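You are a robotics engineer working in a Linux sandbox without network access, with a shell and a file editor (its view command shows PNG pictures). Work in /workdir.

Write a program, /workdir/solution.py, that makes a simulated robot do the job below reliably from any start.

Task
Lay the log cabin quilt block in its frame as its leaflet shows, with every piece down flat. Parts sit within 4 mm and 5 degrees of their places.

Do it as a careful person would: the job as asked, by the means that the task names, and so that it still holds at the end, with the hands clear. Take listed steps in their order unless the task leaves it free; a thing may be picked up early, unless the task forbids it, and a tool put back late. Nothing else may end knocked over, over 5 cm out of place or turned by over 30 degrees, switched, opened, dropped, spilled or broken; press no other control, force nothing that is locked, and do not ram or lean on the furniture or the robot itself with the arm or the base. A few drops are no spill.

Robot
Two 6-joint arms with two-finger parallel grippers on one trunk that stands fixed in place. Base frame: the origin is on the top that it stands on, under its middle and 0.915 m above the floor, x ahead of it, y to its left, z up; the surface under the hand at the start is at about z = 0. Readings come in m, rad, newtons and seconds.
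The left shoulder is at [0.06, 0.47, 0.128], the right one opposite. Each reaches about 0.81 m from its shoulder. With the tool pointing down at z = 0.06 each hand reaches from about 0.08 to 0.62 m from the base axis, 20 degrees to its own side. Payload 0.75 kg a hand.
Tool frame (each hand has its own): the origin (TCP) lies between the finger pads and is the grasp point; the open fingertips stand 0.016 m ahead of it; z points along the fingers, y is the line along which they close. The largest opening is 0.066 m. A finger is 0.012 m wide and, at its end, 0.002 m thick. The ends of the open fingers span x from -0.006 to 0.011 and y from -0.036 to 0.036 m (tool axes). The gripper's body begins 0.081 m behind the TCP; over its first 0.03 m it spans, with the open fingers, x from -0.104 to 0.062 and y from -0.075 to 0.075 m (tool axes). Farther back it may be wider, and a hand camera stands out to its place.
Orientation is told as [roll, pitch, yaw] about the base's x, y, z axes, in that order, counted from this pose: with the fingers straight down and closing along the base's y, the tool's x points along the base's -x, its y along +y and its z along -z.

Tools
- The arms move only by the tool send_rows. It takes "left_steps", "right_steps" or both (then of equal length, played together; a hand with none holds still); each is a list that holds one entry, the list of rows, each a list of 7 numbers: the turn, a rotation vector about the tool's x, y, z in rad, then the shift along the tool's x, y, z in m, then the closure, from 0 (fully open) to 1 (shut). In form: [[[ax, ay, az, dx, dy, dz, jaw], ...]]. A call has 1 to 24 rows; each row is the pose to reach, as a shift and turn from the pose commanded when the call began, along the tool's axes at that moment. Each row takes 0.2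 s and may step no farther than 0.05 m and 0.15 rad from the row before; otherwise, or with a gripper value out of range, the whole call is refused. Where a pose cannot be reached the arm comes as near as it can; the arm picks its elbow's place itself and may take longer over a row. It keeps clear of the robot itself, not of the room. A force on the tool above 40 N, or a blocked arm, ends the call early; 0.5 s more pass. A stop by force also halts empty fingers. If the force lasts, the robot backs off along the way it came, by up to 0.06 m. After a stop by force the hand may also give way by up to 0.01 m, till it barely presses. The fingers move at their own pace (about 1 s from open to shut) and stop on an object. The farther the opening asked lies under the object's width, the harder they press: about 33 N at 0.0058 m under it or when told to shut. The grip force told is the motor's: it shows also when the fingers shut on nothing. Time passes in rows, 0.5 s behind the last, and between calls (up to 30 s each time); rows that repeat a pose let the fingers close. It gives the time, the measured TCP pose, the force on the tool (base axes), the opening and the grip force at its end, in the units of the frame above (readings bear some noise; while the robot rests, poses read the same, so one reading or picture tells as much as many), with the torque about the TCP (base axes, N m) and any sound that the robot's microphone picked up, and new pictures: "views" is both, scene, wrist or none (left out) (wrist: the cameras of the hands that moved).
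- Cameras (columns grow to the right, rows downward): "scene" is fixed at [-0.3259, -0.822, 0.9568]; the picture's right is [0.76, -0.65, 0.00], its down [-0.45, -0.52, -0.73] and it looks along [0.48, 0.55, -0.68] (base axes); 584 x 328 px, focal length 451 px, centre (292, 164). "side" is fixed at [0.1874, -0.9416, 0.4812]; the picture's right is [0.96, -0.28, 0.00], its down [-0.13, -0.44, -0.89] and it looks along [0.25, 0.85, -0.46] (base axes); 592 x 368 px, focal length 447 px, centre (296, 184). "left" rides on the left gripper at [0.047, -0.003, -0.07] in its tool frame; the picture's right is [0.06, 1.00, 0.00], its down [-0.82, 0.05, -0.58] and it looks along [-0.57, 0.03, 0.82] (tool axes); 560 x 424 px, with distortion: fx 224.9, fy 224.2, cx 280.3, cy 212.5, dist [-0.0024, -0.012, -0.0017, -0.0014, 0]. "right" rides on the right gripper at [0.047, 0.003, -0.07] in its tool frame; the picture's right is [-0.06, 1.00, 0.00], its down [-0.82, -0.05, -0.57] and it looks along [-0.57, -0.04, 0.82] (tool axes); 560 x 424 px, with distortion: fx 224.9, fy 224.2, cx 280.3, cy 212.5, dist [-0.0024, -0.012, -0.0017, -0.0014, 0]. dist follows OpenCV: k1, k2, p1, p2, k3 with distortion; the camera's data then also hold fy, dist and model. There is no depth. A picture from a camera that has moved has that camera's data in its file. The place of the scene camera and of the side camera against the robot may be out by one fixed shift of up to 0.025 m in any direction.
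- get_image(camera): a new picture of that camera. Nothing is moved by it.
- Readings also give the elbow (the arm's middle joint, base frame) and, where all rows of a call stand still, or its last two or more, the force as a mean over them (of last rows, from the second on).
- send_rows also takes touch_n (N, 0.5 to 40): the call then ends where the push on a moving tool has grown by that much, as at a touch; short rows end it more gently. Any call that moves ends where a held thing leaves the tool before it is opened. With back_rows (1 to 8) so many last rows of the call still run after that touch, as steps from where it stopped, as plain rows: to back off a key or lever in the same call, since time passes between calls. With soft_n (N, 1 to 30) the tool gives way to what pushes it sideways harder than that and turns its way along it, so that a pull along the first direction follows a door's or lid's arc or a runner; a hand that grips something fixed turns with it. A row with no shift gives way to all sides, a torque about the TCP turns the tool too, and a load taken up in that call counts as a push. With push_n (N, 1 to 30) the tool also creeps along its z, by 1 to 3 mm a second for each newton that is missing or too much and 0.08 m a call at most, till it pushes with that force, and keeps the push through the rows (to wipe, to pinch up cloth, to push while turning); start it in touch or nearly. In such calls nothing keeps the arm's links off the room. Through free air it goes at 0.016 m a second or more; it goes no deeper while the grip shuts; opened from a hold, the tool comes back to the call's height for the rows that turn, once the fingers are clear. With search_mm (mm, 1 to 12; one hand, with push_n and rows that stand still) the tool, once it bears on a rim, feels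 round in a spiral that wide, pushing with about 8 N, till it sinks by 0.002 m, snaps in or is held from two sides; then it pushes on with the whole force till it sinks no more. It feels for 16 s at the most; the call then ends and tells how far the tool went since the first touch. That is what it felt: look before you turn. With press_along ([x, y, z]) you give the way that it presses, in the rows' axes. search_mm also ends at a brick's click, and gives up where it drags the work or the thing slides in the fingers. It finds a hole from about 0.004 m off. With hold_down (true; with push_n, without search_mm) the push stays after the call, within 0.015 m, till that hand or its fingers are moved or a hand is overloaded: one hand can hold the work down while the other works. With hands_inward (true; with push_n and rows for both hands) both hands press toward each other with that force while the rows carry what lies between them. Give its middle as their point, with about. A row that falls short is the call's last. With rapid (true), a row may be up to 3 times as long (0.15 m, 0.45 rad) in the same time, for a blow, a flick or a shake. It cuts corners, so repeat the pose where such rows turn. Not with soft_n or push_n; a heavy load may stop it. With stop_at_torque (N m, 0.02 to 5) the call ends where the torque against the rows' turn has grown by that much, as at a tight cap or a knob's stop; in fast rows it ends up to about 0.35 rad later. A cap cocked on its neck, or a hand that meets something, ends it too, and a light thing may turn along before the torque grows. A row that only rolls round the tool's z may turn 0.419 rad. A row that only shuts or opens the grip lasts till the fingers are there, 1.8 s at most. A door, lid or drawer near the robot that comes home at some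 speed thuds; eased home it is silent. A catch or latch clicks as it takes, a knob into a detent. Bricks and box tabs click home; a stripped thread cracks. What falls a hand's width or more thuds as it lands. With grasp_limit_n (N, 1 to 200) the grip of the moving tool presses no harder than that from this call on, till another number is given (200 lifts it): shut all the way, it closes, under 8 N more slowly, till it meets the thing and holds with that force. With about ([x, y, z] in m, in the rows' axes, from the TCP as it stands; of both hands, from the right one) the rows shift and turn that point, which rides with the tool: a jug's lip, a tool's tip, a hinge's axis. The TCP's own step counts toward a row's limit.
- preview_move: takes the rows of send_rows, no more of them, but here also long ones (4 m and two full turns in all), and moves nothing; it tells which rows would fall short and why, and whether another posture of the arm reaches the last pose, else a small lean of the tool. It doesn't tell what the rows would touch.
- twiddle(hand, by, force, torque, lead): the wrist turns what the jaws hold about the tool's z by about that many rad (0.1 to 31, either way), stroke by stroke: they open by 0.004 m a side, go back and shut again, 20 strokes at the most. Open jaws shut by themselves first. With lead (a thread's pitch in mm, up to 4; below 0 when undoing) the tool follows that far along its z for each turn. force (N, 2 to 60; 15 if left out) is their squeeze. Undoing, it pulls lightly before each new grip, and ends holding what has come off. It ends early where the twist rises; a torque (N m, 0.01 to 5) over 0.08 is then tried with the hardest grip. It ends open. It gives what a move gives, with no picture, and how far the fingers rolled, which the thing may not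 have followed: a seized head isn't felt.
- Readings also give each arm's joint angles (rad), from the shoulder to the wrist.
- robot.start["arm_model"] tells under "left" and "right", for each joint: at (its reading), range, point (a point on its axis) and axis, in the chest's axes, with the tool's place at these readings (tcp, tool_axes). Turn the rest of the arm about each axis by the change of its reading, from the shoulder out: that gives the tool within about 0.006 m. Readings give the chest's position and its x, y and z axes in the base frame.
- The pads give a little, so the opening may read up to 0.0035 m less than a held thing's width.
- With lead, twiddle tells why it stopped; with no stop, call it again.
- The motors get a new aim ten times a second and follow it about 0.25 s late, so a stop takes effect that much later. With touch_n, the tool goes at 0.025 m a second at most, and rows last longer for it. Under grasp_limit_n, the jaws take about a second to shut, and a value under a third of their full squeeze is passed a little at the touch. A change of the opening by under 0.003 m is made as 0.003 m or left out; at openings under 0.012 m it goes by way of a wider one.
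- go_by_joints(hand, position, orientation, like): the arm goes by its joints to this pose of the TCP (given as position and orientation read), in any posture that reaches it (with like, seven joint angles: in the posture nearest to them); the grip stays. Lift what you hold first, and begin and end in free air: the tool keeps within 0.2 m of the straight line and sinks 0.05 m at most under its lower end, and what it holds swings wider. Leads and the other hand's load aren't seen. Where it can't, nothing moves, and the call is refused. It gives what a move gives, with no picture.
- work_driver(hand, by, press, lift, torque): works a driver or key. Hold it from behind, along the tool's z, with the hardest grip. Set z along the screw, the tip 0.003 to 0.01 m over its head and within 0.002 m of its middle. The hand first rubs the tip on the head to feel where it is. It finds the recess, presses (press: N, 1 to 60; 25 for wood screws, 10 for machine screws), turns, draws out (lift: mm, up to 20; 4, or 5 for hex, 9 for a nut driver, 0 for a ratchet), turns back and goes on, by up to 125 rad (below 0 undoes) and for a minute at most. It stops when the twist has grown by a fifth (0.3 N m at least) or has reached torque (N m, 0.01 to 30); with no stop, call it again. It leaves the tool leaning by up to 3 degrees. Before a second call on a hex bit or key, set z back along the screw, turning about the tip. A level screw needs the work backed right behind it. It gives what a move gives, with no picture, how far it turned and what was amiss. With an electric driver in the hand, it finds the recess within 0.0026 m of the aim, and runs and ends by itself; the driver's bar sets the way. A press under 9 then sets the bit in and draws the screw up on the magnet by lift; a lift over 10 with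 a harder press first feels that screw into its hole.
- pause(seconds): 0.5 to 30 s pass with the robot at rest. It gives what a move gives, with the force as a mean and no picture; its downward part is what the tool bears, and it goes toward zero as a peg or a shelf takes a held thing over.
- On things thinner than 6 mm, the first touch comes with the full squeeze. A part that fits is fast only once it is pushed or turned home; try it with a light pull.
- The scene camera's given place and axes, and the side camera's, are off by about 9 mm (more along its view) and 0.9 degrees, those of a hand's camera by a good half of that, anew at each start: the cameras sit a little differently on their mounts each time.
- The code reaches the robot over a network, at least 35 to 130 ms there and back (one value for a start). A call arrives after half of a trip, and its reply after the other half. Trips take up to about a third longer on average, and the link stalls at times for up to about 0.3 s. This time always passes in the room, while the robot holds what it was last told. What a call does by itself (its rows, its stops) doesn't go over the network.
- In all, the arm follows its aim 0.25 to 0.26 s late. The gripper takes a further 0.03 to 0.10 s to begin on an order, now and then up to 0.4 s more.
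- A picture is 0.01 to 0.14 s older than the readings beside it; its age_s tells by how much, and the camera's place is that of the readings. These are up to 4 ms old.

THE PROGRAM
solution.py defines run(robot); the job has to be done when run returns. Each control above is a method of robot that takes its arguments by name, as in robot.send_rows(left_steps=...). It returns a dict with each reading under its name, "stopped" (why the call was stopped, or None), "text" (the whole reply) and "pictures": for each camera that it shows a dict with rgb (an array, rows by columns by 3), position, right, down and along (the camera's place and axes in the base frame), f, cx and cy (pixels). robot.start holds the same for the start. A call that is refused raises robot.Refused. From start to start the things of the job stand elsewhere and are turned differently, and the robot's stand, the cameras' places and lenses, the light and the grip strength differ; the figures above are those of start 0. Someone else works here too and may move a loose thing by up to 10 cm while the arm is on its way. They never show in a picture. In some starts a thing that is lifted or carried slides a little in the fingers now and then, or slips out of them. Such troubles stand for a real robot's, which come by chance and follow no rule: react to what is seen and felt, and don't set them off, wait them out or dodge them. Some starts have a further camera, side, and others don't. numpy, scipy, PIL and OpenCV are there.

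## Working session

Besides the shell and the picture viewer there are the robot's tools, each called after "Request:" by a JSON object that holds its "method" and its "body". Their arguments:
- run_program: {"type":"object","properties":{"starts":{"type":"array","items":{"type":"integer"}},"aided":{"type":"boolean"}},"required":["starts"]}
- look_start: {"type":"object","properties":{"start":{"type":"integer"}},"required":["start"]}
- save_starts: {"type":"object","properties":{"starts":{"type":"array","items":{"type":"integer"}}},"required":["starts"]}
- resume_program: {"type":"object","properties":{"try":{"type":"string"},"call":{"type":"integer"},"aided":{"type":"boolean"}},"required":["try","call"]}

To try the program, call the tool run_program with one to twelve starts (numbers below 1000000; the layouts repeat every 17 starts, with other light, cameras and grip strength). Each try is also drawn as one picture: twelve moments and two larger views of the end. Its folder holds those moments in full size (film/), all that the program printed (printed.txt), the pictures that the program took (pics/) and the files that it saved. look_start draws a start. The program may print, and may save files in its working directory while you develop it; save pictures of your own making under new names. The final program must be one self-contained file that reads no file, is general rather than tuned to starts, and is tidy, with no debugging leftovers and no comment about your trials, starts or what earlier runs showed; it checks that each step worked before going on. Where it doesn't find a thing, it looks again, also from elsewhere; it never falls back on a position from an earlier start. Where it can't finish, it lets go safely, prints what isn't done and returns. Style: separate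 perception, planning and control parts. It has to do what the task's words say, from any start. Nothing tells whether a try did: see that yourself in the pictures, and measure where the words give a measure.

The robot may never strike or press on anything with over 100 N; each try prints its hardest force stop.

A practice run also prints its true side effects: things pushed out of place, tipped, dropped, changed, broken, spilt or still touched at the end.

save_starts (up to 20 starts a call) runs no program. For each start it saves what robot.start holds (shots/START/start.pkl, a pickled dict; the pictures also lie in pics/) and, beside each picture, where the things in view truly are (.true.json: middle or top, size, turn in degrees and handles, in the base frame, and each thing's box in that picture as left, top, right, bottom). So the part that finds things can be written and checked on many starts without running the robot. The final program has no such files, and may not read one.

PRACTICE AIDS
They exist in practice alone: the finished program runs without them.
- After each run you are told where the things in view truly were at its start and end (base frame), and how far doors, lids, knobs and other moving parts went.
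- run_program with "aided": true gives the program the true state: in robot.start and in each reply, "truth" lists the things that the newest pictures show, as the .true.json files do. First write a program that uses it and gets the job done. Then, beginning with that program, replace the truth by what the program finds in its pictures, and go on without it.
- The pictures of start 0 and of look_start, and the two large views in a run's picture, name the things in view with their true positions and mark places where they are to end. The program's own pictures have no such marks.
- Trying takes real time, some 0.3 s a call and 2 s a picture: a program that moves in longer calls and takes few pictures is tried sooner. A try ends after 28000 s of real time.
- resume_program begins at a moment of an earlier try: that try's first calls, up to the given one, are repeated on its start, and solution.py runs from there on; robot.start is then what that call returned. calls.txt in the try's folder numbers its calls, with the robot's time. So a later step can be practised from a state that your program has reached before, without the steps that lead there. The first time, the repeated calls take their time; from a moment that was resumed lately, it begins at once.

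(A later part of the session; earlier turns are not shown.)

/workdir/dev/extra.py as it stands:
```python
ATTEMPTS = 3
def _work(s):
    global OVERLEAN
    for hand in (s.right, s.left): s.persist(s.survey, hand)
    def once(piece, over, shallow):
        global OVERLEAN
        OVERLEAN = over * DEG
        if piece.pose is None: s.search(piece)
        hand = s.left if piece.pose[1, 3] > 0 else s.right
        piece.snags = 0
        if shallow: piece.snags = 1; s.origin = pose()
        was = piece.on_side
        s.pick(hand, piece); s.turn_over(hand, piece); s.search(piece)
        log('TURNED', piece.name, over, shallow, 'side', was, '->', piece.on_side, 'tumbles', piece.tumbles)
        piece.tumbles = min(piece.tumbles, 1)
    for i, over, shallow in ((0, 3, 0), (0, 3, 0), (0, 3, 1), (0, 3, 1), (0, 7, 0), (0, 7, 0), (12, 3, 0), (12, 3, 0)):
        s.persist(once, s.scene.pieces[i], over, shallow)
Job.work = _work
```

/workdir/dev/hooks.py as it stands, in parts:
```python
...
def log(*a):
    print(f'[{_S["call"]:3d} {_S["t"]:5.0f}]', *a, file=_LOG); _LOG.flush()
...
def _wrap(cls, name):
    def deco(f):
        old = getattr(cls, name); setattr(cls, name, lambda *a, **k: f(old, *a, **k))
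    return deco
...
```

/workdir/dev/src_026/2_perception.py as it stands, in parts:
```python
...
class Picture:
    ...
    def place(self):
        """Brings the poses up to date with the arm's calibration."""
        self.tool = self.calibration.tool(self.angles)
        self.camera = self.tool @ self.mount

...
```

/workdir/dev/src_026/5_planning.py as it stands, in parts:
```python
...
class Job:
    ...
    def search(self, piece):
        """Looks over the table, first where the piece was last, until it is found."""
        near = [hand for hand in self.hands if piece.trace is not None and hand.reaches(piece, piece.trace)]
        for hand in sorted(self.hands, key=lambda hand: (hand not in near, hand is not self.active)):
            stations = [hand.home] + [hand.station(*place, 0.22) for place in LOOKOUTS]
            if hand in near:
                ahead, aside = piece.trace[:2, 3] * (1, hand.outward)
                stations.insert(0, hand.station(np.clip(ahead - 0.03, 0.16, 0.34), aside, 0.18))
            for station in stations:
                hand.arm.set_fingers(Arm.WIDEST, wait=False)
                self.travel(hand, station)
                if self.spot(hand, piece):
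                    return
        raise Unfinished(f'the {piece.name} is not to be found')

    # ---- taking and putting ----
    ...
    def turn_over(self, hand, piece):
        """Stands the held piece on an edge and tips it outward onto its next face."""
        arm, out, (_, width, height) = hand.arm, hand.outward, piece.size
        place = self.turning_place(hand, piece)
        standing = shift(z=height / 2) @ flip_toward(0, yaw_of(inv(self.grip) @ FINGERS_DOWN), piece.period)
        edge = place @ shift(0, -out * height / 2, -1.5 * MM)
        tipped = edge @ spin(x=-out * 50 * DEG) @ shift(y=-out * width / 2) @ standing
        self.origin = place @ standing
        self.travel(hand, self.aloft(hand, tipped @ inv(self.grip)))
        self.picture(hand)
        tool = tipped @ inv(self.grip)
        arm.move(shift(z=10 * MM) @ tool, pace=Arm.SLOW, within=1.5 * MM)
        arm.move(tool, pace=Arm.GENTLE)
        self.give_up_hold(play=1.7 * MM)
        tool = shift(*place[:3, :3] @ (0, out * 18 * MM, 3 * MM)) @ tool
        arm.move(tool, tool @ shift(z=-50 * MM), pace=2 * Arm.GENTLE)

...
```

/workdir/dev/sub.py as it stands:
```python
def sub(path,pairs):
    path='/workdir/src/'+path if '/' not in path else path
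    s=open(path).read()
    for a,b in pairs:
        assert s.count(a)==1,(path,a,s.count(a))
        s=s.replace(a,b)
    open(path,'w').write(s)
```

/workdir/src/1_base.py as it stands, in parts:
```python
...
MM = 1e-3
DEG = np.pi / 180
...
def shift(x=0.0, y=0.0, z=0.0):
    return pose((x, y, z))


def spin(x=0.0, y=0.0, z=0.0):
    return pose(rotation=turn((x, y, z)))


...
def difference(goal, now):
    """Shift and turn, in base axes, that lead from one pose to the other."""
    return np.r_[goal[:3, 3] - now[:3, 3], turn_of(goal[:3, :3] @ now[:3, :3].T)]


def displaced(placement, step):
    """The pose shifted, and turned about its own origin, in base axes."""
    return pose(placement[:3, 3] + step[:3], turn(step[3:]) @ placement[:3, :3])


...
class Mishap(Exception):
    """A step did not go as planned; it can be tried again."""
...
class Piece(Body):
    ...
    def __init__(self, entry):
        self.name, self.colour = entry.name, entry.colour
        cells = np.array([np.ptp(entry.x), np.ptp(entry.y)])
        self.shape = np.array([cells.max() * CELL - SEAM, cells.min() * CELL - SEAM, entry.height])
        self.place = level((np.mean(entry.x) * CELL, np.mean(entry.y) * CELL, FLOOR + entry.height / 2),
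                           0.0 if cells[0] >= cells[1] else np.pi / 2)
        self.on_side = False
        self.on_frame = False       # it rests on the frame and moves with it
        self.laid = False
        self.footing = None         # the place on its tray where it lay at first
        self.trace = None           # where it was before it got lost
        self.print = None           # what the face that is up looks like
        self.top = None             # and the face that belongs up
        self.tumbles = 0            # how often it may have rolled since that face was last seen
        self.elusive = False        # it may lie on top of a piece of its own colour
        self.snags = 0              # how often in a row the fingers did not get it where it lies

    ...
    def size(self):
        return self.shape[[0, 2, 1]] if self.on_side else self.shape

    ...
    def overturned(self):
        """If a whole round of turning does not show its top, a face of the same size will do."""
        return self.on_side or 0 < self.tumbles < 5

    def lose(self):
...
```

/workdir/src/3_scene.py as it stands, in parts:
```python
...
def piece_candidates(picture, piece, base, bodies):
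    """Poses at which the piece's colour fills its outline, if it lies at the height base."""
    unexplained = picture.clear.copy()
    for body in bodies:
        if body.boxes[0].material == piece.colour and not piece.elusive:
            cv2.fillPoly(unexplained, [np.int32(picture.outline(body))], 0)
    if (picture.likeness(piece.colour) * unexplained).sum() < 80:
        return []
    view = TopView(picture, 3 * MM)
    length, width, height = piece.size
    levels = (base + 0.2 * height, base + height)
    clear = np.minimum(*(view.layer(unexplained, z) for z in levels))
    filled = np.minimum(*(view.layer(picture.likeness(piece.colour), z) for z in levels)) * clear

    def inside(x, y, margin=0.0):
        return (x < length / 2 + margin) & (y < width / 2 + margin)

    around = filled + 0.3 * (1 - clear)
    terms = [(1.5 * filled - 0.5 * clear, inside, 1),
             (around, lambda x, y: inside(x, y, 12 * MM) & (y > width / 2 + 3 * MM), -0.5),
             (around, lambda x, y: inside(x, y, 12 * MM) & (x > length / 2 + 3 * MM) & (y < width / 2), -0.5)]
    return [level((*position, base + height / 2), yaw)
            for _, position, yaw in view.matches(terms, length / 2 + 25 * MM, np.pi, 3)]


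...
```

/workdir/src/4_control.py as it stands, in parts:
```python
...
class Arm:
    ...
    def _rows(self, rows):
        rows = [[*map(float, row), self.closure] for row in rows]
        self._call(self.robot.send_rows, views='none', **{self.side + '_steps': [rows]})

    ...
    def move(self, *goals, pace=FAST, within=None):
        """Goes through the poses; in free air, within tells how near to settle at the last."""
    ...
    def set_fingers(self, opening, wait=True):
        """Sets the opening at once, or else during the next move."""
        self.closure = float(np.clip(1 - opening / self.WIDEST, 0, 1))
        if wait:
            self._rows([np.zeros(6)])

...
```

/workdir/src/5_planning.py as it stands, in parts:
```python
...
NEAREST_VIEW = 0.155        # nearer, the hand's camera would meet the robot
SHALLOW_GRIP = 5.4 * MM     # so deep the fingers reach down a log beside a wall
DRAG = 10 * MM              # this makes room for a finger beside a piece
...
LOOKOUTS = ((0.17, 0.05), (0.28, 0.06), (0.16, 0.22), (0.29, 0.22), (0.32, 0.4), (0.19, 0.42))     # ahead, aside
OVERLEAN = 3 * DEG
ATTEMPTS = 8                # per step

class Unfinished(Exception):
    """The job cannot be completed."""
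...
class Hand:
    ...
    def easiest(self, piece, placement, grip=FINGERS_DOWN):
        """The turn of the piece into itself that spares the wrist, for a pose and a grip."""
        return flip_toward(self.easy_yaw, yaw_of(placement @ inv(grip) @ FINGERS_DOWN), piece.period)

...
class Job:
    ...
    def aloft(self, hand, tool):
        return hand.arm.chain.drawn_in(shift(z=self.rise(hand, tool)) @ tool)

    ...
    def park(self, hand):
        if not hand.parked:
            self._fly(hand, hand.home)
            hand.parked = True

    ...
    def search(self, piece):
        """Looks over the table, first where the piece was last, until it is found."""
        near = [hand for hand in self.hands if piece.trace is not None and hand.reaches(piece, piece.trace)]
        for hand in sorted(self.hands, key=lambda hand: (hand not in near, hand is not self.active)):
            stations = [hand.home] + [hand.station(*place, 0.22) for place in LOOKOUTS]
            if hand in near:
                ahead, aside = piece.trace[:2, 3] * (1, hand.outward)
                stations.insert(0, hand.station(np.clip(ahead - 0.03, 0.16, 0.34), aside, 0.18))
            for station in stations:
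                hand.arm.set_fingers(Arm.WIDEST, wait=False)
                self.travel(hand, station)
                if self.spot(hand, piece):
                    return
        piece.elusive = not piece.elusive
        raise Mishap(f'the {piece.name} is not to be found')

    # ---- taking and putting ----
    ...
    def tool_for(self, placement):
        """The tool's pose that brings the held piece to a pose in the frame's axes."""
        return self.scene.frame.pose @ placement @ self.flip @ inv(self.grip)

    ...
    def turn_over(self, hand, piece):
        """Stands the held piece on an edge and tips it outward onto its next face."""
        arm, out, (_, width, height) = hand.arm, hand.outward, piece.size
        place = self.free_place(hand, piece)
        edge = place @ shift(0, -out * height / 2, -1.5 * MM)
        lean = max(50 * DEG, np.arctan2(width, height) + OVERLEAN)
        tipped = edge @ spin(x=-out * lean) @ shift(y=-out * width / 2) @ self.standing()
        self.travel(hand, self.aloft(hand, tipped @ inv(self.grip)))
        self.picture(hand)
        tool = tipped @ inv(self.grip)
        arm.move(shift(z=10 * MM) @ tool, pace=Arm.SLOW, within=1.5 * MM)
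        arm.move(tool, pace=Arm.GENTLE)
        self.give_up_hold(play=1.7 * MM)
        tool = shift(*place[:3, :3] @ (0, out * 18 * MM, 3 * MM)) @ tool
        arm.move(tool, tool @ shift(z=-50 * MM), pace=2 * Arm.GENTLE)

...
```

View /workdir/runs/027_start43/film.png

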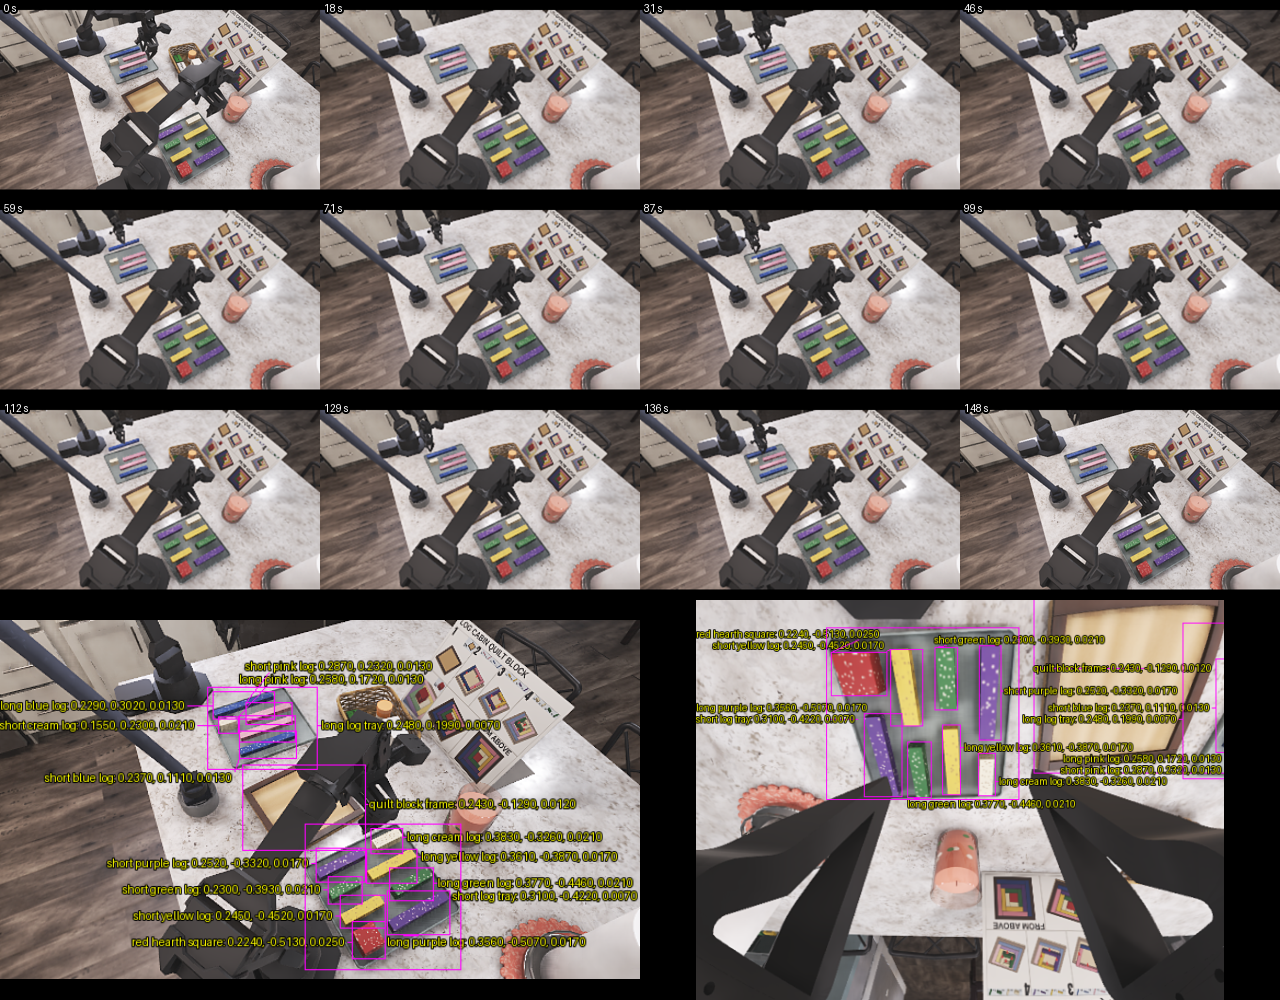

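```bash
cd /workdir && export OMP_NUM_THREADS=1; python3 - <<'EOF'
exec(open('/workdir/dev/sub.py').read())
sub('1_base.py',[('''        self.elusive = False        # it may lie on top of a piece of its own colour
''',''),
('''        """If a whole round of turning does not show its top, a face of the same size will do."""
        return self.on_side or 0 < self.tumbles < 5
''','''        """The face opposite its top will do if it is too flat to tip, or after a whole round of turning."""
        return self.on_side or (0 < self.tumbles < 5 and self.shape[1] < 1.5 * self.shape[2])
''')])
sub('3_scene.py',[(" and not piece.elusive:",":")])
sub('5_planning.py',[('''        piece.elusive = not piece.elusive
        raise Mishap(f'the {piece.name} is not to be found')
''','''        raise Unfinished(f'the {piece.name} is not to be found')
'''),
('''        lean = max(50 * DEG, np.arctan2(width, height) + OVERLEAN)
''',''),
("spin(x=-out * lean)","spin(x=-out * 50 * DEG)"),
('''OVERLEAN = 3 * DEG
''',''),
('''        edge = place @ shift(0, -out * height / 2, -1.5 * MM)
''','''        edge = place @ shift(np.clip(NEAREST_LEAN - place[0, 3], 0, 25 * MM), -out * height / 2, -1.5 * MM)
'''),
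('''SHALLOW_GRIP = 5.4''','''NEAREST_LEAN = 0.28         # nearer, a hand that leans outward folds its arm up
SHALLOW_GRIP = 5.4'''),
])
EOF
cat > dev/extra_drop3.py <<'EOF'
_D = {}
def _rng(job):
    if not _D: _D['rng'] = np.random.default_rng(int(abs(job.left.arm.robot.start['left_position'][0]) * 1e6) + 77)
    return _D['rng']
def _drop(job, hand, kind, tool=None):
    log('FORCED DROP', kind, job.scene.held.name)
    arm = hand.arm
    if tool is not None: arm.move(tool)
    closure = arm.closure
    arm.set_fingers(job.scene.held.size[1] + 8 * MM); arm.closure = closure; arm._rows([np.zeros(6)])
    arm.command = None
    raise Mishap('forced drop')
@_wrap(Job, 'line_up')
def _(old, s, hand, placement, within):
    piece = s.scene.held; rng = _rng(s); kind = None
    if piece not in _D and rng.random() < .33:
        kind = _D[piece] = rng.choice(['lift', 'mid', 'seat', 'roll'], p=[.1, .55, .2, .15])
    tool = hand.arm.tool
    if kind == 'lift': _drop(s, hand, kind)
    if kind in ('mid', 'roll'):
        s.flip = hand.easiest(piece, s.scene.frame.pose @ placement, s.grip)
        goal = displaced(tool, difference(s.aloft(hand, s.tool_for(placement) @ shift(x=.05)), tool) * rng.uniform(.1, 1))
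        goal = s.aloft(hand, goal @ spin(y=rng.normal(0, .12)))
        if kind == 'roll': goal = s.aloft(hand, goal @ spin(x=rng.choice([-1, 1]) * 30 * DEG))
        for other in s.hands:
            if other is not hand: s.park(other)
        _drop(s, hand, kind, goal)
    old(s, hand, placement, within)
    if kind == 'seat': _drop(s, hand, kind, s.aloft(hand, hand.arm.tool) @ shift(*rng.normal(0, .012, 2)) @ spin(z=rng.normal(0, .15)))
EOF
cp dev/extra_drop3.py dev/extra.py; dev/build.sh; python3 dev/smoke.py 026_start39 | tail -3
```

```text
2058 solution.py
diverged at 54
/tmp/tmpqhqizqqm 54 384
```

Request:
{"method": "run_program", "body": {"starts": [43,44,51,52,53,54,55,56,57,58,59,60]}}

```text
start 43: the program ran to its end; ended at 1409 s after 640 calls; force stops 0; side effects: none; picture: runs/028_start43/film.png
truly, at the start (base frame, m): quilt block frame middle [0.243, -0.129, 0.012], turned 7.0 degrees; long blue log middle [0.246, 0.292, 0.013], turned 1.0 degrees; short blue log middle [0.237, 0.112, 0.013], turned 1.0 degrees; long pink log middle [0.258, 0.172, 0.013], turned 1.0 degrees; short pink log middle [0.287, 0.233, 0.013], turned 1.0 degrees; long purple log middle [0.356, -0.507, 0.017], turned 3.0 degrees; short purple log middle [0.252, -0.332, 0.017], turned 3.0 degrees; long yellow log middle [0.361, -0.387, 0.017], turned 3.0 degrees; short yellow log middle [0.245, -0.452, 0.017], turned 3.0 degrees; long green log middle [0.377, -0.446, 0.021], turned 3.0 degrees; short green log middle [0.23, -0.393, 0.021], turned 3.0 degrees; long cream log middle [0.383, -0.326, 0.021], turned 3.0 degrees; short cream log middle [0.155, 0.23, 0.021], turned 1.0 degrees; red hearth square middle [0.224, -0.513, 0.025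], turned 3.0 degrees; short log tray middle [0.31, -0.422, 0.007], turned -87.0 degrees; long log tray middle [0.248, 0.199, 0.007], turned -89.0 degrees
truly, at the end (base frame, m): quilt block frame middle [0.243, -0.126, 0.012], turned 7.0 degrees; long blue log middle [0.231, -0.038, 0.024], turned 7.0 degrees; short blue log middle [0.157, -0.148, 0.024], turned 97.0 degrees; long pink log middle [0.267, -0.212, 0.024], turned 7.0 degrees; short pink log middle [0.33, -0.113, 0.024], turned 97.0 degrees; long purple log middle [0.236, -0.062, 0.028], turned 7.0 degrees; short purple log middle [0.181, -0.145, 0.028], turned 97.0 degrees; long yellow log middle [0.262, -0.188, 0.028], turned 7.0 degrees; short yellow log middle [0.306, -0.117, 0.028], turned 97.0 degrees; long green log middle [0.238, -0.087, 0.032], turned 7.0 degrees; short green log middle [0.206, -0.145, 0.032], turned 97.0 degrees; long cream log middle [0.244, -0.15, 0.049], turned 12.0 degrees; short cream log middle [0.155, 0.23, 0.021], turned 1.0 degrees; red hearth square middle [0.223, -0.51, 0.025], turned 2.0 degrees; long log tray middle [0.248, 0.199, 0.007], turned -89.0 degrees; short log tray middle [0.31, -0.42, 0.007], turned -88.0 degrees
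Mishap: the left arm stopped: stopped in row 8 (left hand): the held thing left the tool; the commanded pose is now the measured one.
Mishap: forced drop.
Mishap: forced drop.
Mishap: the left arm stopped: stopped in row 9 (left hand): the held thing left the tool; the commanded pose is now the measured one.
Mishap: forced drop.
Mishap: forced drop.
Mishap: forced drop.
Mishap: the long yellow log is not in the fingers.
Mishap: forced drop.
Mishap: the right arm stopped: stopped in row 7 (right hand): the held thing left the tool; the commanded pose is now the measured one.
Mishap: forced drop.
Not done, as the long cream log is not to be found.  Not laid: long cream log, short cream log, red hearth square.

start 44: the program ran to its end; ended at 1436 s after 673 calls; force stops 0; side effects: none; picture: runs/028_start44/film.png
truly, at the start (base frame, m): quilt block frame middle [0.219, -0.059, 0.012], turned -179.0 degrees; long blue log middle [0.26, 0.327, 0.013], turned -8.0 degrees; short blue log middle [0.223, 0.15, 0.013], turned -8.0 degrees; long pink log middle [0.253, 0.206, 0.013], turned -8.0 degrees; short pink log middle [0.292, 0.262, 0.013], turned -8.0 degrees; long purple log middle [0.378, -0.422, 0.017], turned 1.0 degrees; short purple log middle [0.28, -0.243, 0.017], turned 1.0 degrees; long yellow log middle [0.387, -0.302, 0.017], turned 1.0 degrees; short yellow log middle [0.268, -0.363, 0.017], turned 1.0 degrees; long green log middle [0.4, -0.362, 0.021], turned 1.0 degrees; short green log middle [0.256, -0.303, 0.021], turned 1.0 degrees; long cream log middle [0.411, -0.242, 0.021], turned 1.0 degrees; short cream log middle [0.161, 0.28, 0.021], turned -8.0 degrees; red hearth square middle [0.245, -0.424,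 0.025], turned 1.0 degrees; short log tray middle [0.334, -0.336, 0.007], turned -89.0 degrees; sugar packet middle [0.52, 0.081, 0.01], turned -98.0 degrees
truly, at the end (base frame, m): quilt block frame middle [0.219, -0.059, 0.012], turned -180.0 degrees; long blue log middle [0.219, 0.03, 0.024], turned 0.0 degrees; short blue log middle [0.131, -0.071, 0.024], turned 90.0 degrees; long pink log middle [0.233, -0.147, 0.024], turned 0.0 degrees; short pink log middle [0.307, -0.057, 0.024], turned 90.0 degrees; long purple log middle [0.219, 0.005, 0.028], turned 0.0 degrees; short purple log middle [0.155, -0.072, 0.028], turned 90.0 degrees; long yellow log middle [0.231, -0.122, 0.028], turned 0.0 degrees; short yellow log middle [0.283, -0.057, 0.028], turned 90.0 degrees; long green log middle [0.22, -0.019, 0.032], turned 0.0 degrees; short green log middle [0.18, -0.071, 0.032], turned 90.0 degrees; long cream log middle [0.23, -0.098, 0.032], turned 0.0 degrees; short cream log middle [0.258, -0.059, 0.032], turned 90.0 degrees; red hearth square middle [0.219, -0.06, 0.036], turned -89.0 degrees; long log tray middle [0.247, 0.234, 0.007], turned -98.0 degrees; short log tray middle [0.334, -0.336, 0.007], turned -89.0 degrees
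truly, parts that move: first island drawer slides from 0 (shut) to 400 (open) mm: 0 at the start, 0 to 0 on the way, 0 at the end; second island drawer slides from 0 (shut) to 400 (open) mm: 0 at the start, 0 to 0 on the way, 0 at the end
Mishap: forced drop.
Mishap: forced drop.
Mishap: forced drop.
Mishap: forced drop.
Mishap: the right arm stopped: stopped in row 9 (right hand): the held thing left the tool; the commanded pose is now the measured one.
Mishap: forced drop.
Mishap: the right arm stopped: stopped in row 7 (right hand): the held thing left the tool; the commanded pose is now the measured one.
Mishap: forced drop.
Mishap: forced drop.
Mishap: forced drop.
The quilt block is laid.

start 51: the program ran to its end; ended at 780 s after 419 calls; force stops 0; side effects: none; picture: runs/028_start51/film.png
truly, at the start (base frame, m): quilt block frame middle [0.255, -0.1, 0.012], turned -1.0 degrees; long blue log middle [0.259, 0.295, 0.013], turned 1.0 degrees; short blue log middle [0.251, 0.114, 0.013], turned 1.0 degrees; long pink log middle [0.272, 0.175, 0.013], turned 1.0 degrees; short pink log middle [0.3, 0.235, 0.013], turned 1.0 degrees; long purple log middle [0.372, -0.479, 0.017], turned 7.0 degrees; short purple log middle [0.255, -0.312, 0.017], turned 7.0 degrees; long yellow log middle [0.367, -0.359, 0.017], turned 7.0 degrees; short yellow log middle [0.256, -0.433, 0.017], turned 7.0 degrees; long green log middle [0.387, -0.417, 0.021], turned 7.0 degrees; short green log middle [0.237, -0.375, 0.021], turned 7.0 degrees; long cream log middle [0.385, -0.297, 0.021], turned 7.0 degrees; short cream log middle [0.168, 0.233, 0.021], turned 1.0 degrees; red hearth square middle [0.24, -0.495, 0.025], turned 7.0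 degrees; long log tray middle [0.261, 0.202, 0.007], turned -89.0 degrees; cocoa packet middle [0.511, -0.034, 0.01], turned -98.0 degrees
truly, at the end (base frame, m): quilt block frame middle [0.255, -0.1, 0.012], turned -1.0 degrees; long blue log middle [0.258, -0.012, 0.024], turned -1.0 degrees; short blue log middle [0.167, -0.11, 0.024], turned 89.0 degrees; long pink log middle [0.265, -0.188, 0.024], turned -1.0 degrees; short pink log middle [0.343, -0.1, 0.024], turned 89.0 degrees; long purple log middle [0.257, -0.036, 0.028], turned -1.0 degrees; short purple log middle [0.191, -0.111, 0.028], turned 89.0 degrees; long yellow log middle [0.265, -0.164, 0.028], turned -1.0 degrees; short yellow log middle [0.319, -0.101, 0.028], turned 89.0 degrees; long green log middle [0.258, -0.061, 0.032], turned -1.0 degrees; short green log middle [0.216, -0.112, 0.032], turned 89.0 degrees; long cream log middle [0.266, -0.139, 0.032], turned -1.0 degrees; short cream log middle [0.294, -0.1, 0.032], turned 89.0 degrees; red hearth square middle [0.254, -0.101, 0.036], turned 0.0 degrees; long log tray middle [0.261, 0.202, 0.007], turned -89.0 degrees; short log tray middle [0.319, -0.398, 0.007], turned -83.0 degrees
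truly, parts that move: first island drawer slides from 0 (shut) to 400 (open) mm: 0 at the start, 0 to 0 on the way, 0 at the end; second island drawer slides from 0 (shut) to 400 (open) mm: 0 at the start, 0 to 0 on the way, 0 at the end
Mishap: forced drop.
Mishap: the short blue log does not go down.
Mishap: forced drop.
Mishap: forced drop.
Mishap: forced drop.
The quilt block is laid.

start 52: the program ran to its end; ended at 1423 s after 689 calls; force stops 0; side effects: none; picture: runs/028_start52/film.png
truly, at the start (base frame, m): quilt block frame middle [0.287, -0.096, 0.012], turned -9.0 degrees; long blue log middle [0.243, 0.298, 0.013], turned 1.0 degrees; short blue log middle [0.236, 0.118, 0.013], turned 1.0 degrees; long pink log middle [0.256, 0.178, 0.013], turned 1.0 degrees; short pink log middle [0.285, 0.239, 0.013], turned 1.0 degrees; long purple log middle [0.374, -0.503, 0.017], turned -1.0 degrees; short purple log middle [0.282, -0.322, 0.017], turned -1.0 degrees; long yellow log middle [0.387, -0.384, 0.017], turned -1.0 degrees; short yellow log middle [0.266, -0.441, 0.017], turned -1.0 degrees; long green log middle [0.398, -0.444, 0.021], turned -1.0 degrees; short green log middle [0.256, -0.381, 0.021], turned -1.0 degrees; long cream log middle [0.413, -0.324, 0.021], turned -1.0 degrees; short cream log middle [0.153, 0.236, 0.021], turned 1.0 degrees; red hearth square middle [0.241, -0.501, 0.025], turned -1.0 degrees; long log tray middle [0.245, 0.205, 0.007], turned -89.0 degrees; short log tray middle [0.333, -0.416, 0.007], turned -91.0 degrees
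truly, at the end (base frame, m): quilt block frame middle [0.287, -0.096, 0.012], turned -9.0 degrees; long blue log middle [0.302, -0.008, 0.024], turned -9.0 degrees; short blue log middle [0.198, -0.093, 0.024], turned 81.0 degrees; long pink log middle [0.285, -0.185, 0.024], turned -9.0 degrees; short pink log middle [0.374, -0.108, 0.024], turned 81.0 degrees; long purple log middle [0.298, -0.033, 0.028], turned -9.0 degrees; short purple log middle [0.222, -0.097, 0.028], turned 81.0 degrees; long yellow log middle [0.289, -0.16, 0.028], turned -9.0 degrees; short yellow log middle [0.35, -0.106, 0.028], turned 81.0 degrees; long green log middle [0.293, -0.057, 0.032], turned -9.0 degrees; short green log middle [0.246, -0.102, 0.032], turned 81.0 degrees; long cream log middle [0.292, -0.136, 0.032], turned -9.0 degrees; short cream log middle [0.326, -0.103, 0.032], turned 81.0 degrees; red hearth square middle [0.287, -0.095, 0.036], turned -8.0 degrees; long log tray middle [0.245, 0.205, 0.007], turned -89.0 degrees; short log tray middle [0.333, -0.416, 0.007], turned -91.0 degrees
truly, parts that move: first island drawer slides from 0 (shut) to 400 (open) mm: 0 at the start, 0 to 0 on the way, 0 at the end; second island drawer slides from 0 (shut) to 400 (open) mm: 0 at the start, 0 to 0 on the way, 0 at the end
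Mishap: forced drop.
Mishap: the long pink log is not where it was.
Mishap: the left arm stopped: stopped in row 9 (left hand): the held thing left the tool; the commanded pose is now the measured one.
Mishap: forced drop.
Mishap: the right arm stopped: stopped in row 8 (right hand): the held thing left the tool; the commanded pose is now the measured one.
Mishap: forced drop.
Mishap: forced drop.
Mishap: forced drop.
The quilt block is laid.

start 53: the program ran to its end; ended at 957 s after 517 calls; force stops 0; side effects: none; picture: runs/028_start53/film.png
truly, at the start (base frame, m): quilt block frame middle [0.213, -0.119, 0.012], turned -88.0 degrees; long blue log middle [0.255, 0.303, 0.013], turned -10.0 degrees; short blue log middle [0.21, 0.129, 0.013], turned -10.0 degrees; long pink log middle [0.243, 0.184, 0.013], turned -10.0 degrees; short pink log middle [0.283, 0.237, 0.013], turned -10.0 degrees; long purple log middle [0.366, -0.49, 0.017], turned 12.0 degrees; short purple log middle [0.236, -0.333, 0.017], turned 12.0 degrees; long yellow log middle [0.352, -0.37, 0.017], turned 12.0 degrees; short yellow log middle [0.247, -0.453, 0.017], turned 12.0 degrees; long green log middle [0.376, -0.426, 0.021], turned 12.0 degrees; short green log middle [0.223, -0.396, 0.021], turned 12.0 degrees; long cream log middle [0.364, -0.306, 0.021], turned 12.0 degrees; short cream log middle [0.153, 0.261, 0.021], turned -10.0 degrees; red hearth square middle [0.235, -0.516, 0.025], turned 12.0 degrees; long log tray middle [0.238, 0.212, 0.007], turned -100.0 degrees; cocoa packet middle [0.511, -0.034, 0.01], turned -98.0 degrees
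truly, at the end (base frame, m): quilt block frame middle [0.213, -0.119, 0.012], turned -88.0 degrees; long blue log middle [0.21, -0.031, 0.024], turned 2.0 degrees; short blue log middle [0.125, -0.135, 0.024], turned 92.0 degrees; long pink log middle [0.228, -0.207, 0.024], turned 2.0 degrees; short pink log middle [0.301, -0.114, 0.024], turned 92.0 degrees; long purple log middle [0.211, -0.055, 0.028], turned 2.0 degrees; short purple log middle [0.15, -0.133, 0.028], turned 92.0 degrees; long yellow log middle [0.227, -0.182, 0.028], turned 2.0 degrees; short yellow log middle [0.277, -0.116, 0.028], turned 92.0 degrees; long green log middle [0.212, -0.08, 0.032], turned 2.0 degrees; short green log middle [0.174, -0.133, 0.032], turned 92.0 degrees; long cream log middle [0.227, -0.158, 0.032], turned 2.0 degrees; short cream log middle [0.252, -0.118, 0.032], turned 92.0 degrees; red hearth square middle [0.213, -0.12, 0.036], turned 2.0 degrees; long log tray middle [0.238, 0.211, 0.007], turned -100.0 degrees; short log tray middle [0.306, -0.413, 0.007], turned -78.0 degrees
Mishap: forced drop.
Mishap: the long blue log is not in the fingers.
Mishap: the long blue log is not in the fingers.
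Mishap: forced drop.
Mishap: the long pink log is not where it was.
Mishap: the left arm stopped: stopped in row 7 (left hand): the held thing left the tool; the commanded pose is now the measured one.
Mishap: forced drop.
Mishap: forced drop.
The quilt block is laid.

start 54: the program ran to its end; ended at 1194 s after 569 calls; force stops 0; side effects: none; picture: runs/028_start54/film.png
truly, at the start (base frame, m): quilt block frame middle [0.291, -0.122, 0.012], turned -89.0 degrees; long blue log middle [0.243, 0.31, 0.013], turned 10.0 degrees; short blue log middle [0.262, 0.131, 0.013], turned 10.0 degrees; long pink log middle [0.274, 0.194, 0.013], turned 10.0 degrees; short pink log middle [0.293, 0.258, 0.013], turned 10.0 degrees; long purple log middle [0.371, -0.507, 0.017], turned -6.0 degrees; short purple log middle [0.295, -0.318, 0.017], turned -6.0 degrees; long yellow log middle [0.394, -0.389, 0.017], turned -6.0 degrees; short yellow log middle [0.269, -0.436, 0.017], turned -6.0 degrees; long green log middle [0.401, -0.45, 0.021], turned -6.0 degrees; short green log middle [0.264, -0.375, 0.021], turned -6.0 degrees; long cream log middle [0.425, -0.332, 0.021], turned -6.0 degrees; short cream log middle [0.163, 0.235, 0.021], turned 10.0 degrees; red hearth square middle [0.239, -0.493, 0.025], turned -6.0 degrees; cocoa packet middle [0.511, -0.034, 0.01], turned -98.0 degrees; short log tray middle [0.338, -0.416, 0.007], turned -96.0 degrees
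truly, at the end (base frame, m): quilt block frame middle [0.291, -0.119, 0.012], turned -89.0 degrees; long blue log middle [0.29, -0.031, 0.024], turned 1.0 degrees; short blue log middle [0.202, -0.132, 0.024], turned 91.0 degrees; long pink log middle [0.303, -0.207, 0.024], turned 1.0 degrees; short pink log middle [0.379, -0.118, 0.024], turned 91.0 degrees; long purple log middle [0.29, -0.055, 0.028], turned 1.0 degrees; short purple log middle [0.227, -0.132, 0.028], turned 91.0 degrees; long yellow log middle [0.303, -0.182, 0.028], turned 1.0 degrees; short yellow log middle [0.354, -0.118, 0.028], turned 91.0 degrees; long green log middle [0.291, -0.08, 0.032], turned 1.0 degrees; short green log middle [0.251, -0.132, 0.032], turned 91.0 degrees; long cream log middle [0.304, -0.158, 0.032], turned 1.0 degrees; short cream log middle [0.326, -0.109, 0.041], turned -178.0 degrees; red hearth square middle [0.239, -0.493, 0.025], turned -6.0 degrees; long log tray middle [0.259, 0.218, 0.007], turned -80.0 degrees; short log tray middle [0.338, -0.416, 0.007], turned -96.0 degrees
truly, parts that move: first island drawer slides from 0 (shut) to 400 (open) mm: 0 at the start, 0 to 0 on the way, 0 at the end; second island drawer slides from 0 (shut) to 400 (open) mm: 0 at the start, 0 to 0 on the way, 0 at the end
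Mishap: the left arm stopped: stopped in row 10 (left hand): the held thing left the tool; the commanded pose is now the measured one.
Mishap: the left arm stopped: stopped in row 1 (left hand): the held thing left the tool; the commanded pose is now the measured one.
Mishap: forced drop.
Mishap: forced drop.
Mishap: the long yellow log does not sit well.
Mishap: forced drop.
Mishap: forced drop.
Mishap: forced drop.
Not done, as the short cream log is not to be found.  Not laid: short cream log, red hearth square.

start 55: the program ran to its end; ended at 1410 s after 696 calls; force stops 0; side effects: none; picture: runs/028_start55/film.png
truly, at the start (base frame, m): quilt block frame middle [0.244, -0.083, 0.012], turned -96.0 degrees; long blue log middle [0.267, 0.321, 0.013], turned 0.0 degrees; short blue log middle [0.256, 0.141, 0.013], turned 0.0 degrees; long pink log middle [0.278, 0.201, 0.013], turned 0.0 degrees; short pink log middle [0.308, 0.261, 0.013], turned 0.0 degrees; long purple log middle [0.383, -0.482, 0.017], turned 10.0 degrees; short purple log middle [0.258, -0.321, 0.017], turned 10.0 degrees; long yellow log middle [0.373, -0.362, 0.017], turned 10.0 degrees; short yellow log middle [0.266, -0.442, 0.017], turned 10.0 degrees; long green log middle [0.396, -0.419, 0.021], turned 10.0 degrees; short green log middle [0.244, -0.384, 0.021], turned 10.0 degrees; long cream log middle [0.387, -0.299, 0.021], turned 10.0 degrees; short cream log middle [0.176, 0.26, 0.021], turned 0.0 degrees; red hearth square middle [0.252, -0.505, 0.025], turned 10.0 degrees; sugar packet middle [0.52, 0.031, 0.01], turned -98.0 degrees; cocoa packet middle [0.511, -0.034, 0.01], turned -98.0 degrees
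truly, at the end (base frame, m): quilt block frame middle [0.244, -0.082, 0.012], turned -97.0 degrees; long blue log middle [0.255, 0.005, 0.024], turned -7.0 degrees; short blue log middle [0.155, -0.085, 0.024], turned 83.0 degrees; long pink log middle [0.247, -0.172, 0.024], turned -7.0 degrees; short pink log middle [0.332, -0.092, 0.024], turned 83.0 degrees; long purple log middle [0.253, -0.019, 0.028], turned -7.0 degrees; short purple log middle [0.179, -0.089, 0.028], turned -97.0 degrees; long yellow log middle [0.248, -0.147, 0.028], turned -7.0 degrees; short yellow log middle [0.307, -0.09, 0.028], turned 83.0 degrees; long green log middle [0.248, -0.044, 0.032], turned -7.0 degrees; short green log middle [0.204, -0.092, 0.032], turned 83.0 degrees; long cream log middle [0.251, -0.122, 0.032], turned -6.0 degrees; short cream log middle [0.283, -0.088, 0.032], turned 84.0 degrees; red hearth square middle [0.243, -0.082, 0.036], turned -6.0 degrees; long log tray middle [0.268, 0.228, 0.007], turned -90.0 degrees; short log tray middle [0.327, -0.403, 0.007], turned -80.0 degrees
truly, parts that move: first island drawer slides from 0 (shut) to 400 (open) mm: 0 at the start, 0 to 0 on the way, 0 at the end; second island drawer slides from 0 (shut) to 400 (open) mm: 0 at the start, 0 to 0 on the way, 0 at the end
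Mishap: forced drop.
Mishap: forced drop.
Mishap: forced drop.
Mishap: forced drop.
Mishap: the right arm stopped: stopped in row 12 (right hand): the held thing left the tool; the commanded pose is now the measured one.
Mishap: the short yellow log is not in the fingers.
Mishap: the right arm stopped: out of reach.
Mishap: the right arm stopped: stopped in row 7 (right hand): the held thing left the tool; the commanded pose is now the measured one.
Mishap: forced drop.
Mishap: forced drop.
The quilt block is laid.

start 56: the program ran to its end; ended at 240 s after 111 calls; force stops 0; side effects: none; picture: runs/028_start56/film.png
truly, at the start (base frame, m): quilt block frame middle [0.27, -0.075, 0.012], turned -89.0 degrees; long blue log middle [0.237, 0.292, 0.013], turned 3.0 degrees; short blue log middle [0.234, 0.111, 0.013], turned 3.0 degrees; long pink log middle [0.253, 0.173, 0.013], turned 3.0 degrees; short pink log middle [0.28, 0.234, 0.013], turned 3.0 degrees; long purple log middle [0.387, -0.445, 0.017], turned 1.0 degrees; short purple log middle [0.286, -0.267, 0.017], turned 1.0 degrees; long yellow log middle [0.394, -0.324, 0.017], turned 1.0 degrees; short yellow log middle [0.276, -0.387, 0.017], turned 1.0 degrees; long green log middle [0.408, -0.384, 0.021], turned 1.0 degrees; short green log middle [0.263, -0.328, 0.021], turned 1.0 degrees; long cream log middle [0.417, -0.264, 0.021], turned 1.0 degrees; short cream log middle [0.148, 0.227, 0.021], turned 3.0 degrees; red hearth square middle [0.254, -0.448, 0.025], turned 1.0 degrees; short log tray middle [0.341, -0.359, 0.007], turned -89.0 degrees; long log tray middle [0.242, 0.199, 0.007], turned -87.0 degrees
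truly, at the end (base frame, m): quilt block frame middle [0.27, -0.075, 0.012], turned -89.0 degrees; long blue log middle [0.268, 0.013, 0.024], turned 1.0 degrees; short blue log middle [0.22, 0.078, 0.02], turned -12.0 degrees; long pink log middle [0.253, 0.173, 0.013], turned 3.0 degrees; short pink log middle [0.28, 0.234, 0.013], turned 3.0 degrees; long purple log middle [0.387, -0.445, 0.017], turned 1.0 degrees; short purple log middle [0.286, -0.267, 0.017], turned 1.0 degrees; long yellow log middle [0.394, -0.324, 0.017], turned 1.0 degrees; short yellow log middle [0.276, -0.387, 0.017], turned 1.0 degrees; long green log middle [0.408, -0.384, 0.021], turned 1.0 degrees; short green log middle [0.263, -0.328, 0.021], turned 1.0 degrees; long cream log middle [0.417, -0.264, 0.021], turned 1.0 degrees; short cream log middle [0.148, 0.227, 0.021], turned 3.0 degrees; red hearth square middle [0.254, -0.448, 0.025], turned 1.0 degrees; long log tray middle [0.242, 0.199, 0.007], turned -87.0 degrees; short log tray middle [0.341, -0.359, 0.007], turned -89.0 degrees
Mishap: the long blue log is not where it was.
Mishap: forced drop.
Mishap: forced drop.
Mishap: a pose is out of reach.
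Mishap: a pose is out of reach.
Mishap: a pose is out of reach.
Mishap: a pose is out of reach.
Mishap: a pose is out of reach.
Mishap: a pose is out of reach.
Mishap: a pose is out of reach.
Not done, as a pose is out of reach.  Not laid: short blue log, long pink log, short pink log, long purple log, short purple log, long yellow log, short yellow log, long green log, short green log, long cream log, short cream log, red hearth square.

start 57: the program ran to its end; ended at 1116 s after 524 calls; force stops 0; side effects: none; picture: runs/028_start57/film.png
truly, at the start (base frame, m): quilt block frame middle [0.262, -0.09, 0.012], turned 10.0 degrees; long blue log middle [0.275, 0.294, 0.013], turned 1.0 degrees; short blue log middle [0.266, 0.114, 0.013], turned 1.0 degrees; long pink log middle [0.287, 0.174, 0.013], turned 1.0 degrees; short pink log middle [0.316, 0.234, 0.013], turned 1.0 degrees; long purple log middle [0.405, -0.491, 0.017], turned 10.0 degrees; short purple log middle [0.278, -0.331, 0.017], turned 10.0 degrees; long yellow log middle [0.393, -0.372, 0.017], turned 10.0 degrees; short yellow log middle [0.287, -0.452, 0.017], turned 10.0 degrees; long green log middle [0.417, -0.428, 0.021], turned 10.0 degrees; short green log middle [0.264, -0.395, 0.021], turned 10.0 degrees; long cream log middle [0.407, -0.308, 0.021], turned 10.0 degrees; short cream log middle [0.184, 0.232, 0.021], turned 1.0 degrees; red hearth square middle [0.274, -0.515, 0.025], turned 10.0 degrees; jar candle middle [0.58, -0.377, 0.073], turned -90.0 degrees; short log tray middle [0.347, -0.413, 0.007], turned -80.0 degrees
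truly, at the end (base frame, m): quilt block frame middle [0.263, -0.093, 0.012], turned 10.0 degrees; long blue log middle [0.247, -0.006, 0.024], turned 10.0 degrees; short blue log middle [0.178, -0.121, 0.024], turned 100.0 degrees; long pink log middle [0.291, -0.177, 0.024], turned 10.0 degrees; short pink log middle [0.349, -0.077, 0.024], turned 100.0 degrees; long purple log middle [0.252, -0.03, 0.028], turned 10.0 degrees; short purple log middle [0.202, -0.117, 0.028], turned 100.0 degrees; long yellow log middle [0.285, -0.154, 0.028], turned 10.0 degrees; short yellow log middle [0.326, -0.083, 0.028], turned 100.0 degrees; long green log middle [0.256, -0.054, 0.032], turned 10.0 degrees; short green log middle [0.226, -0.113, 0.032], turned 100.0 degrees; long cream log middle [0.281, -0.129, 0.032], turned 10.0 degrees; short cream log middle [0.301, -0.085, 0.032], turned 100.0 degrees; red hearth square middle [0.261, -0.093, 0.036], turned 10.0 degrees; long log tray middle [0.276, 0.2, 0.007], turned -89.0 degrees; short log tray middle [0.347, -0.413, 0.007], turned -80.0 degrees
truly, parts that move: second island drawer slides from 0 (shut) to 400 (open) mm: 0 at the start, 0 to 0 on the way, 0 at the end
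Mishap: forced drop.
Mishap: the long blue log is not in the fingers.
Mishap: the long blue log is not in the fingers.
Mishap: forced drop.
Mishap: forced drop.
Mishap: forced drop.
Mishap: the long purple log is not in the fingers.
The quilt block is laid.

start 58: the program ran to its end; ended at 962 s after 479 calls; force stops 0; side effects: none; picture: runs/028_start58/film.png
truly, at the start (base frame, m): quilt block frame middle [0.246, -0.075, 0.012], turned -92.0 degrees; long blue log middle [0.279, 0.321, 0.013], turned -5.0 degrees; short blue log middle [0.252, 0.142, 0.013], turned -5.0 degrees; long pink log middle [0.279, 0.2, 0.013], turned -5.0 degrees; short pink log middle [0.314, 0.258, 0.013], turned -5.0 degrees; long purple log middle [0.357, -0.482, 0.017], turned -12.0 degrees; short purple log middle [0.3, -0.286, 0.017], turned -12.0 degrees; long yellow log middle [0.391, -0.366, 0.017], turned -12.0 degrees; short yellow log middle [0.263, -0.401, 0.017], turned -12.0 degrees; long green log middle [0.392, -0.428, 0.021], turned -12.0 degrees; short green log middle [0.263, -0.34, 0.021], turned -12.0 degrees; long cream log middle [0.428, -0.313, 0.021], turned -12.0 degrees; short cream log middle [0.182, 0.268, 0.021], turned -5.0 degrees; red hearth square middle [0.227, -0.455, 0.025], turned -12.0 degrees; sugar packet middle [0.52, 0.031, 0.01], turned -98.0 degrees; cocoa packet middle [0.511, -0.034, 0.01], turned -98.0 degrees
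truly, at the end (base frame, m): quilt block frame middle [0.246, -0.075, 0.012], turned -92.0 degrees; long blue log middle [0.249, 0.013, 0.024], turned -2.0 degrees; short blue log middle [0.157, -0.084, 0.024], turned 88.0 degrees; long pink log middle [0.255, -0.163, 0.024], turned -2.0 degrees; short pink log middle [0.334, -0.077, 0.024], turned 88.0 degrees; long purple log middle [0.249, -0.011, 0.028], turned -2.0 degrees; short purple log middle [0.182, -0.085, 0.028], turned 88.0 degrees; long yellow log middle [0.256, -0.139, 0.028], turned -2.0 degrees; short yellow log middle [0.309, -0.077, 0.028], turned 88.0 degrees; long green log middle [0.248, -0.036, 0.032], turned -2.0 degrees; short green log middle [0.206, -0.086, 0.032], turned 88.0 degrees; long cream log middle [0.256, -0.114, 0.032], turned -2.0 degrees; short cream log middle [0.285, -0.076, 0.032], turned 88.0 degrees; red hearth square middle [0.246, -0.075, 0.036], turned -2.0 degrees; long log tray middle [0.271, 0.228, 0.007], turned -95.0 degrees; short log tray middle [0.333, -0.388, 0.007], turned -102.0 degrees
truly, parts that move: first island drawer slides from 0 (shut) to 400 (open) mm: 0 at the start, 0 to 0 on the way, 0 at the end; second island drawer slides from 0 (shut) to 400 (open) mm: 0 at the start, 0 to 0 on the way, 0 at the end
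Mishap: forced drop.
Mishap: forced drop.
The quilt block is laid.

start 59: the program ran to its end; ended at 1186 s after 585 calls; force stops 0; side effects: none; picture: runs/028_start59/film.png
truly, at the start (base frame, m): quilt block frame middle [0.24, -0.078, 0.012], turned -94.0 degrees; long blue log middle [0.28, 0.31, 0.013], turned 1.0 degrees; short blue log middle [0.272, 0.129, 0.013], turned 1.0 degrees; long pink log middle [0.293, 0.19, 0.013], turned 1.0 degrees; short pink log middle [0.322, 0.251, 0.013], turned 1.0 degrees; long purple log middle [0.394, -0.46, 0.017], turned 18.0 degrees; short purple log middle [0.247, -0.319, 0.017], turned 18.0 degrees; long yellow log middle [0.366, -0.343, 0.017], turned 18.0 degrees; short yellow log middle [0.272, -0.437, 0.017], turned 18.0 degrees; long green log middle [0.397, -0.396, 0.021], turned 18.0 degrees; short green log middle [0.242, -0.384, 0.021], turned 18.0 degrees; long cream log middle [0.371, -0.278, 0.021], turned 18.0 degrees; short cream log middle [0.19, 0.248, 0.021], turned 1.0 degrees; red hearth square middle [0.268, -0.502, 0.025], turned 18.0 degrees; sugar packet middle [0.52, 0.031, 0.01], turned -98.0 degrees; cocoa packet middle [0.511, -0.034, 0.01], turned -98.0 degrees
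truly, at the end (base frame, m): quilt block frame middle [0.24, -0.078, 0.012], turned -94.0 degrees; long blue log middle [0.247, 0.01, 0.024], turned -4.0 degrees; short blue log middle [0.151, -0.083, 0.024], turned 86.0 degrees; long pink log middle [0.245, -0.167, 0.024], turned -4.0 degrees; short pink log middle [0.328, -0.085, 0.024], turned 86.0 degrees; long purple log middle [0.246, -0.015, 0.028], turned -4.0 degrees; short purple log middle [0.175, -0.086, 0.028], turned 86.0 degrees; long yellow log middle [0.246, -0.143, 0.028], turned -4.0 degrees; short yellow log middle [0.303, -0.085, 0.028], turned 86.0 degrees; long green log middle [0.242, -0.039, 0.032], turned -4.0 degrees; short green log middle [0.2, -0.089, 0.032], turned 86.0 degrees; long cream log middle [0.25, -0.117, 0.032], turned -5.0 degrees; short cream log middle [0.279, -0.082, 0.032], turned 86.0 degrees; red hearth square middle [0.241, -0.078, 0.036], turned -5.0 degrees; long log tray middle [0.282, 0.217, 0.007], turned -89.0 degrees; short log tray middle [0.326, -0.391, 0.007], turned -72.0 degrees
truly, parts that move: first island drawer slides from 0 (shut) to 400 (open) mm: 0 at the start, 0 to 0 on the way, 0 at the end; second island drawer slides from 0 (shut) to 400 (open) mm: 0 at the start, 0 to 0 on the way, 0 at the end
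Mishap: forced drop.
Mishap: forced drop.
Mishap: forced drop.
Mishap: forced drop.
Mishap: the short cream log is not where it was.
Mishap: forced drop.
Mishap: the right arm stopped: out of reach.
Mishap: the right arm stopped: out of reach.
Mishap: the right arm stopped: out of reach.
Mishap: the right arm stopped: out of reach.
The quilt block is laid.

start 60: the program ran to its end; ended at 999 s after 521 calls; force stops 0; side effects: none; picture: runs/028_start60/film.png
truly, at the start (base frame, m): quilt block frame middle [0.243, -0.129, 0.012], turned 7.0 degrees; long blue log middle [0.246, 0.292, 0.013], turned 1.0 degrees; short blue log middle [0.237, 0.112, 0.013], turned 1.0 degrees; long pink log middle [0.258, 0.172, 0.013], turned 1.0 degrees; short pink log middle [0.287, 0.233, 0.013], turned 1.0 degrees; long purple log middle [0.356, -0.507, 0.017], turned 3.0 degrees; short purple log middle [0.252, -0.332, 0.017], turned 3.0 degrees; long yellow log middle [0.361, -0.387, 0.017], turned 3.0 degrees; short yellow log middle [0.245, -0.452, 0.017], turned 3.0 degrees; long green log middle [0.377, -0.446, 0.021], turned 3.0 degrees; short green log middle [0.23, -0.393, 0.021], turned 3.0 degrees; long cream log middle [0.383, -0.326, 0.021], turned 3.0 degrees; short cream log middle [0.155, 0.23, 0.021], turned 1.0 degrees; red hearth square middle [0.224, -0.513, 0.025], turned 3.0 degrees; sugar packet middle [0.52, 0.031, 0.01], turned -98.0 degrees; short log tray middle [0.31, -0.422, 0.007], turned -87.0 degrees
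truly, at the end (base frame, m): quilt block frame middle [0.243, -0.128, 0.012], turned 7.0 degrees; long blue log middle [0.232, -0.041, 0.024], turned 7.0 degrees; short blue log middle [0.157, -0.15, 0.024], turned 97.0 degrees; long pink log middle [0.265, -0.214, 0.024], turned 7.0 degrees; short pink log middle [0.33, -0.116, 0.024], turned 97.0 degrees; long purple log middle [0.236, -0.065, 0.028], turned 7.0 degrees; short purple log middle [0.181, -0.148, 0.028], turned 97.0 degrees; long yellow log middle [0.263, -0.19, 0.028], turned 7.0 degrees; short yellow log middle [0.306, -0.12, 0.028], turned 97.0 degrees; long green log middle [0.238, -0.089, 0.032], turned 7.0 degrees; short green log middle [0.206, -0.146, 0.032], turned 97.0 degrees; long cream log middle [0.26, -0.165, 0.032], turned 7.0 degrees; short cream log middle [0.282, -0.124, 0.032], turned 97.0 degrees; red hearth square middle [0.244, -0.128, 0.036], turned 7.0 degrees; long log tray middle [0.248, 0.199, 0.007], turned -89.0 degrees; short log tray middle [0.31, -0.422, 0.007], turned -87.0 degrees
truly, parts that move: second island drawer slides from 0 (shut) to 400 (open) mm: 0 at the start, 0 to 0 on the way, 0 at the end; third island drawer slides from 0 (shut) to 400 (open) mm: 0 at the start, 0 to 0 on the way, 0 at the end
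Mishap: forced drop.
Mishap: forced drop.
Mishap: forced drop.
Mishap: forced drop.
The quilt block is laid.
```

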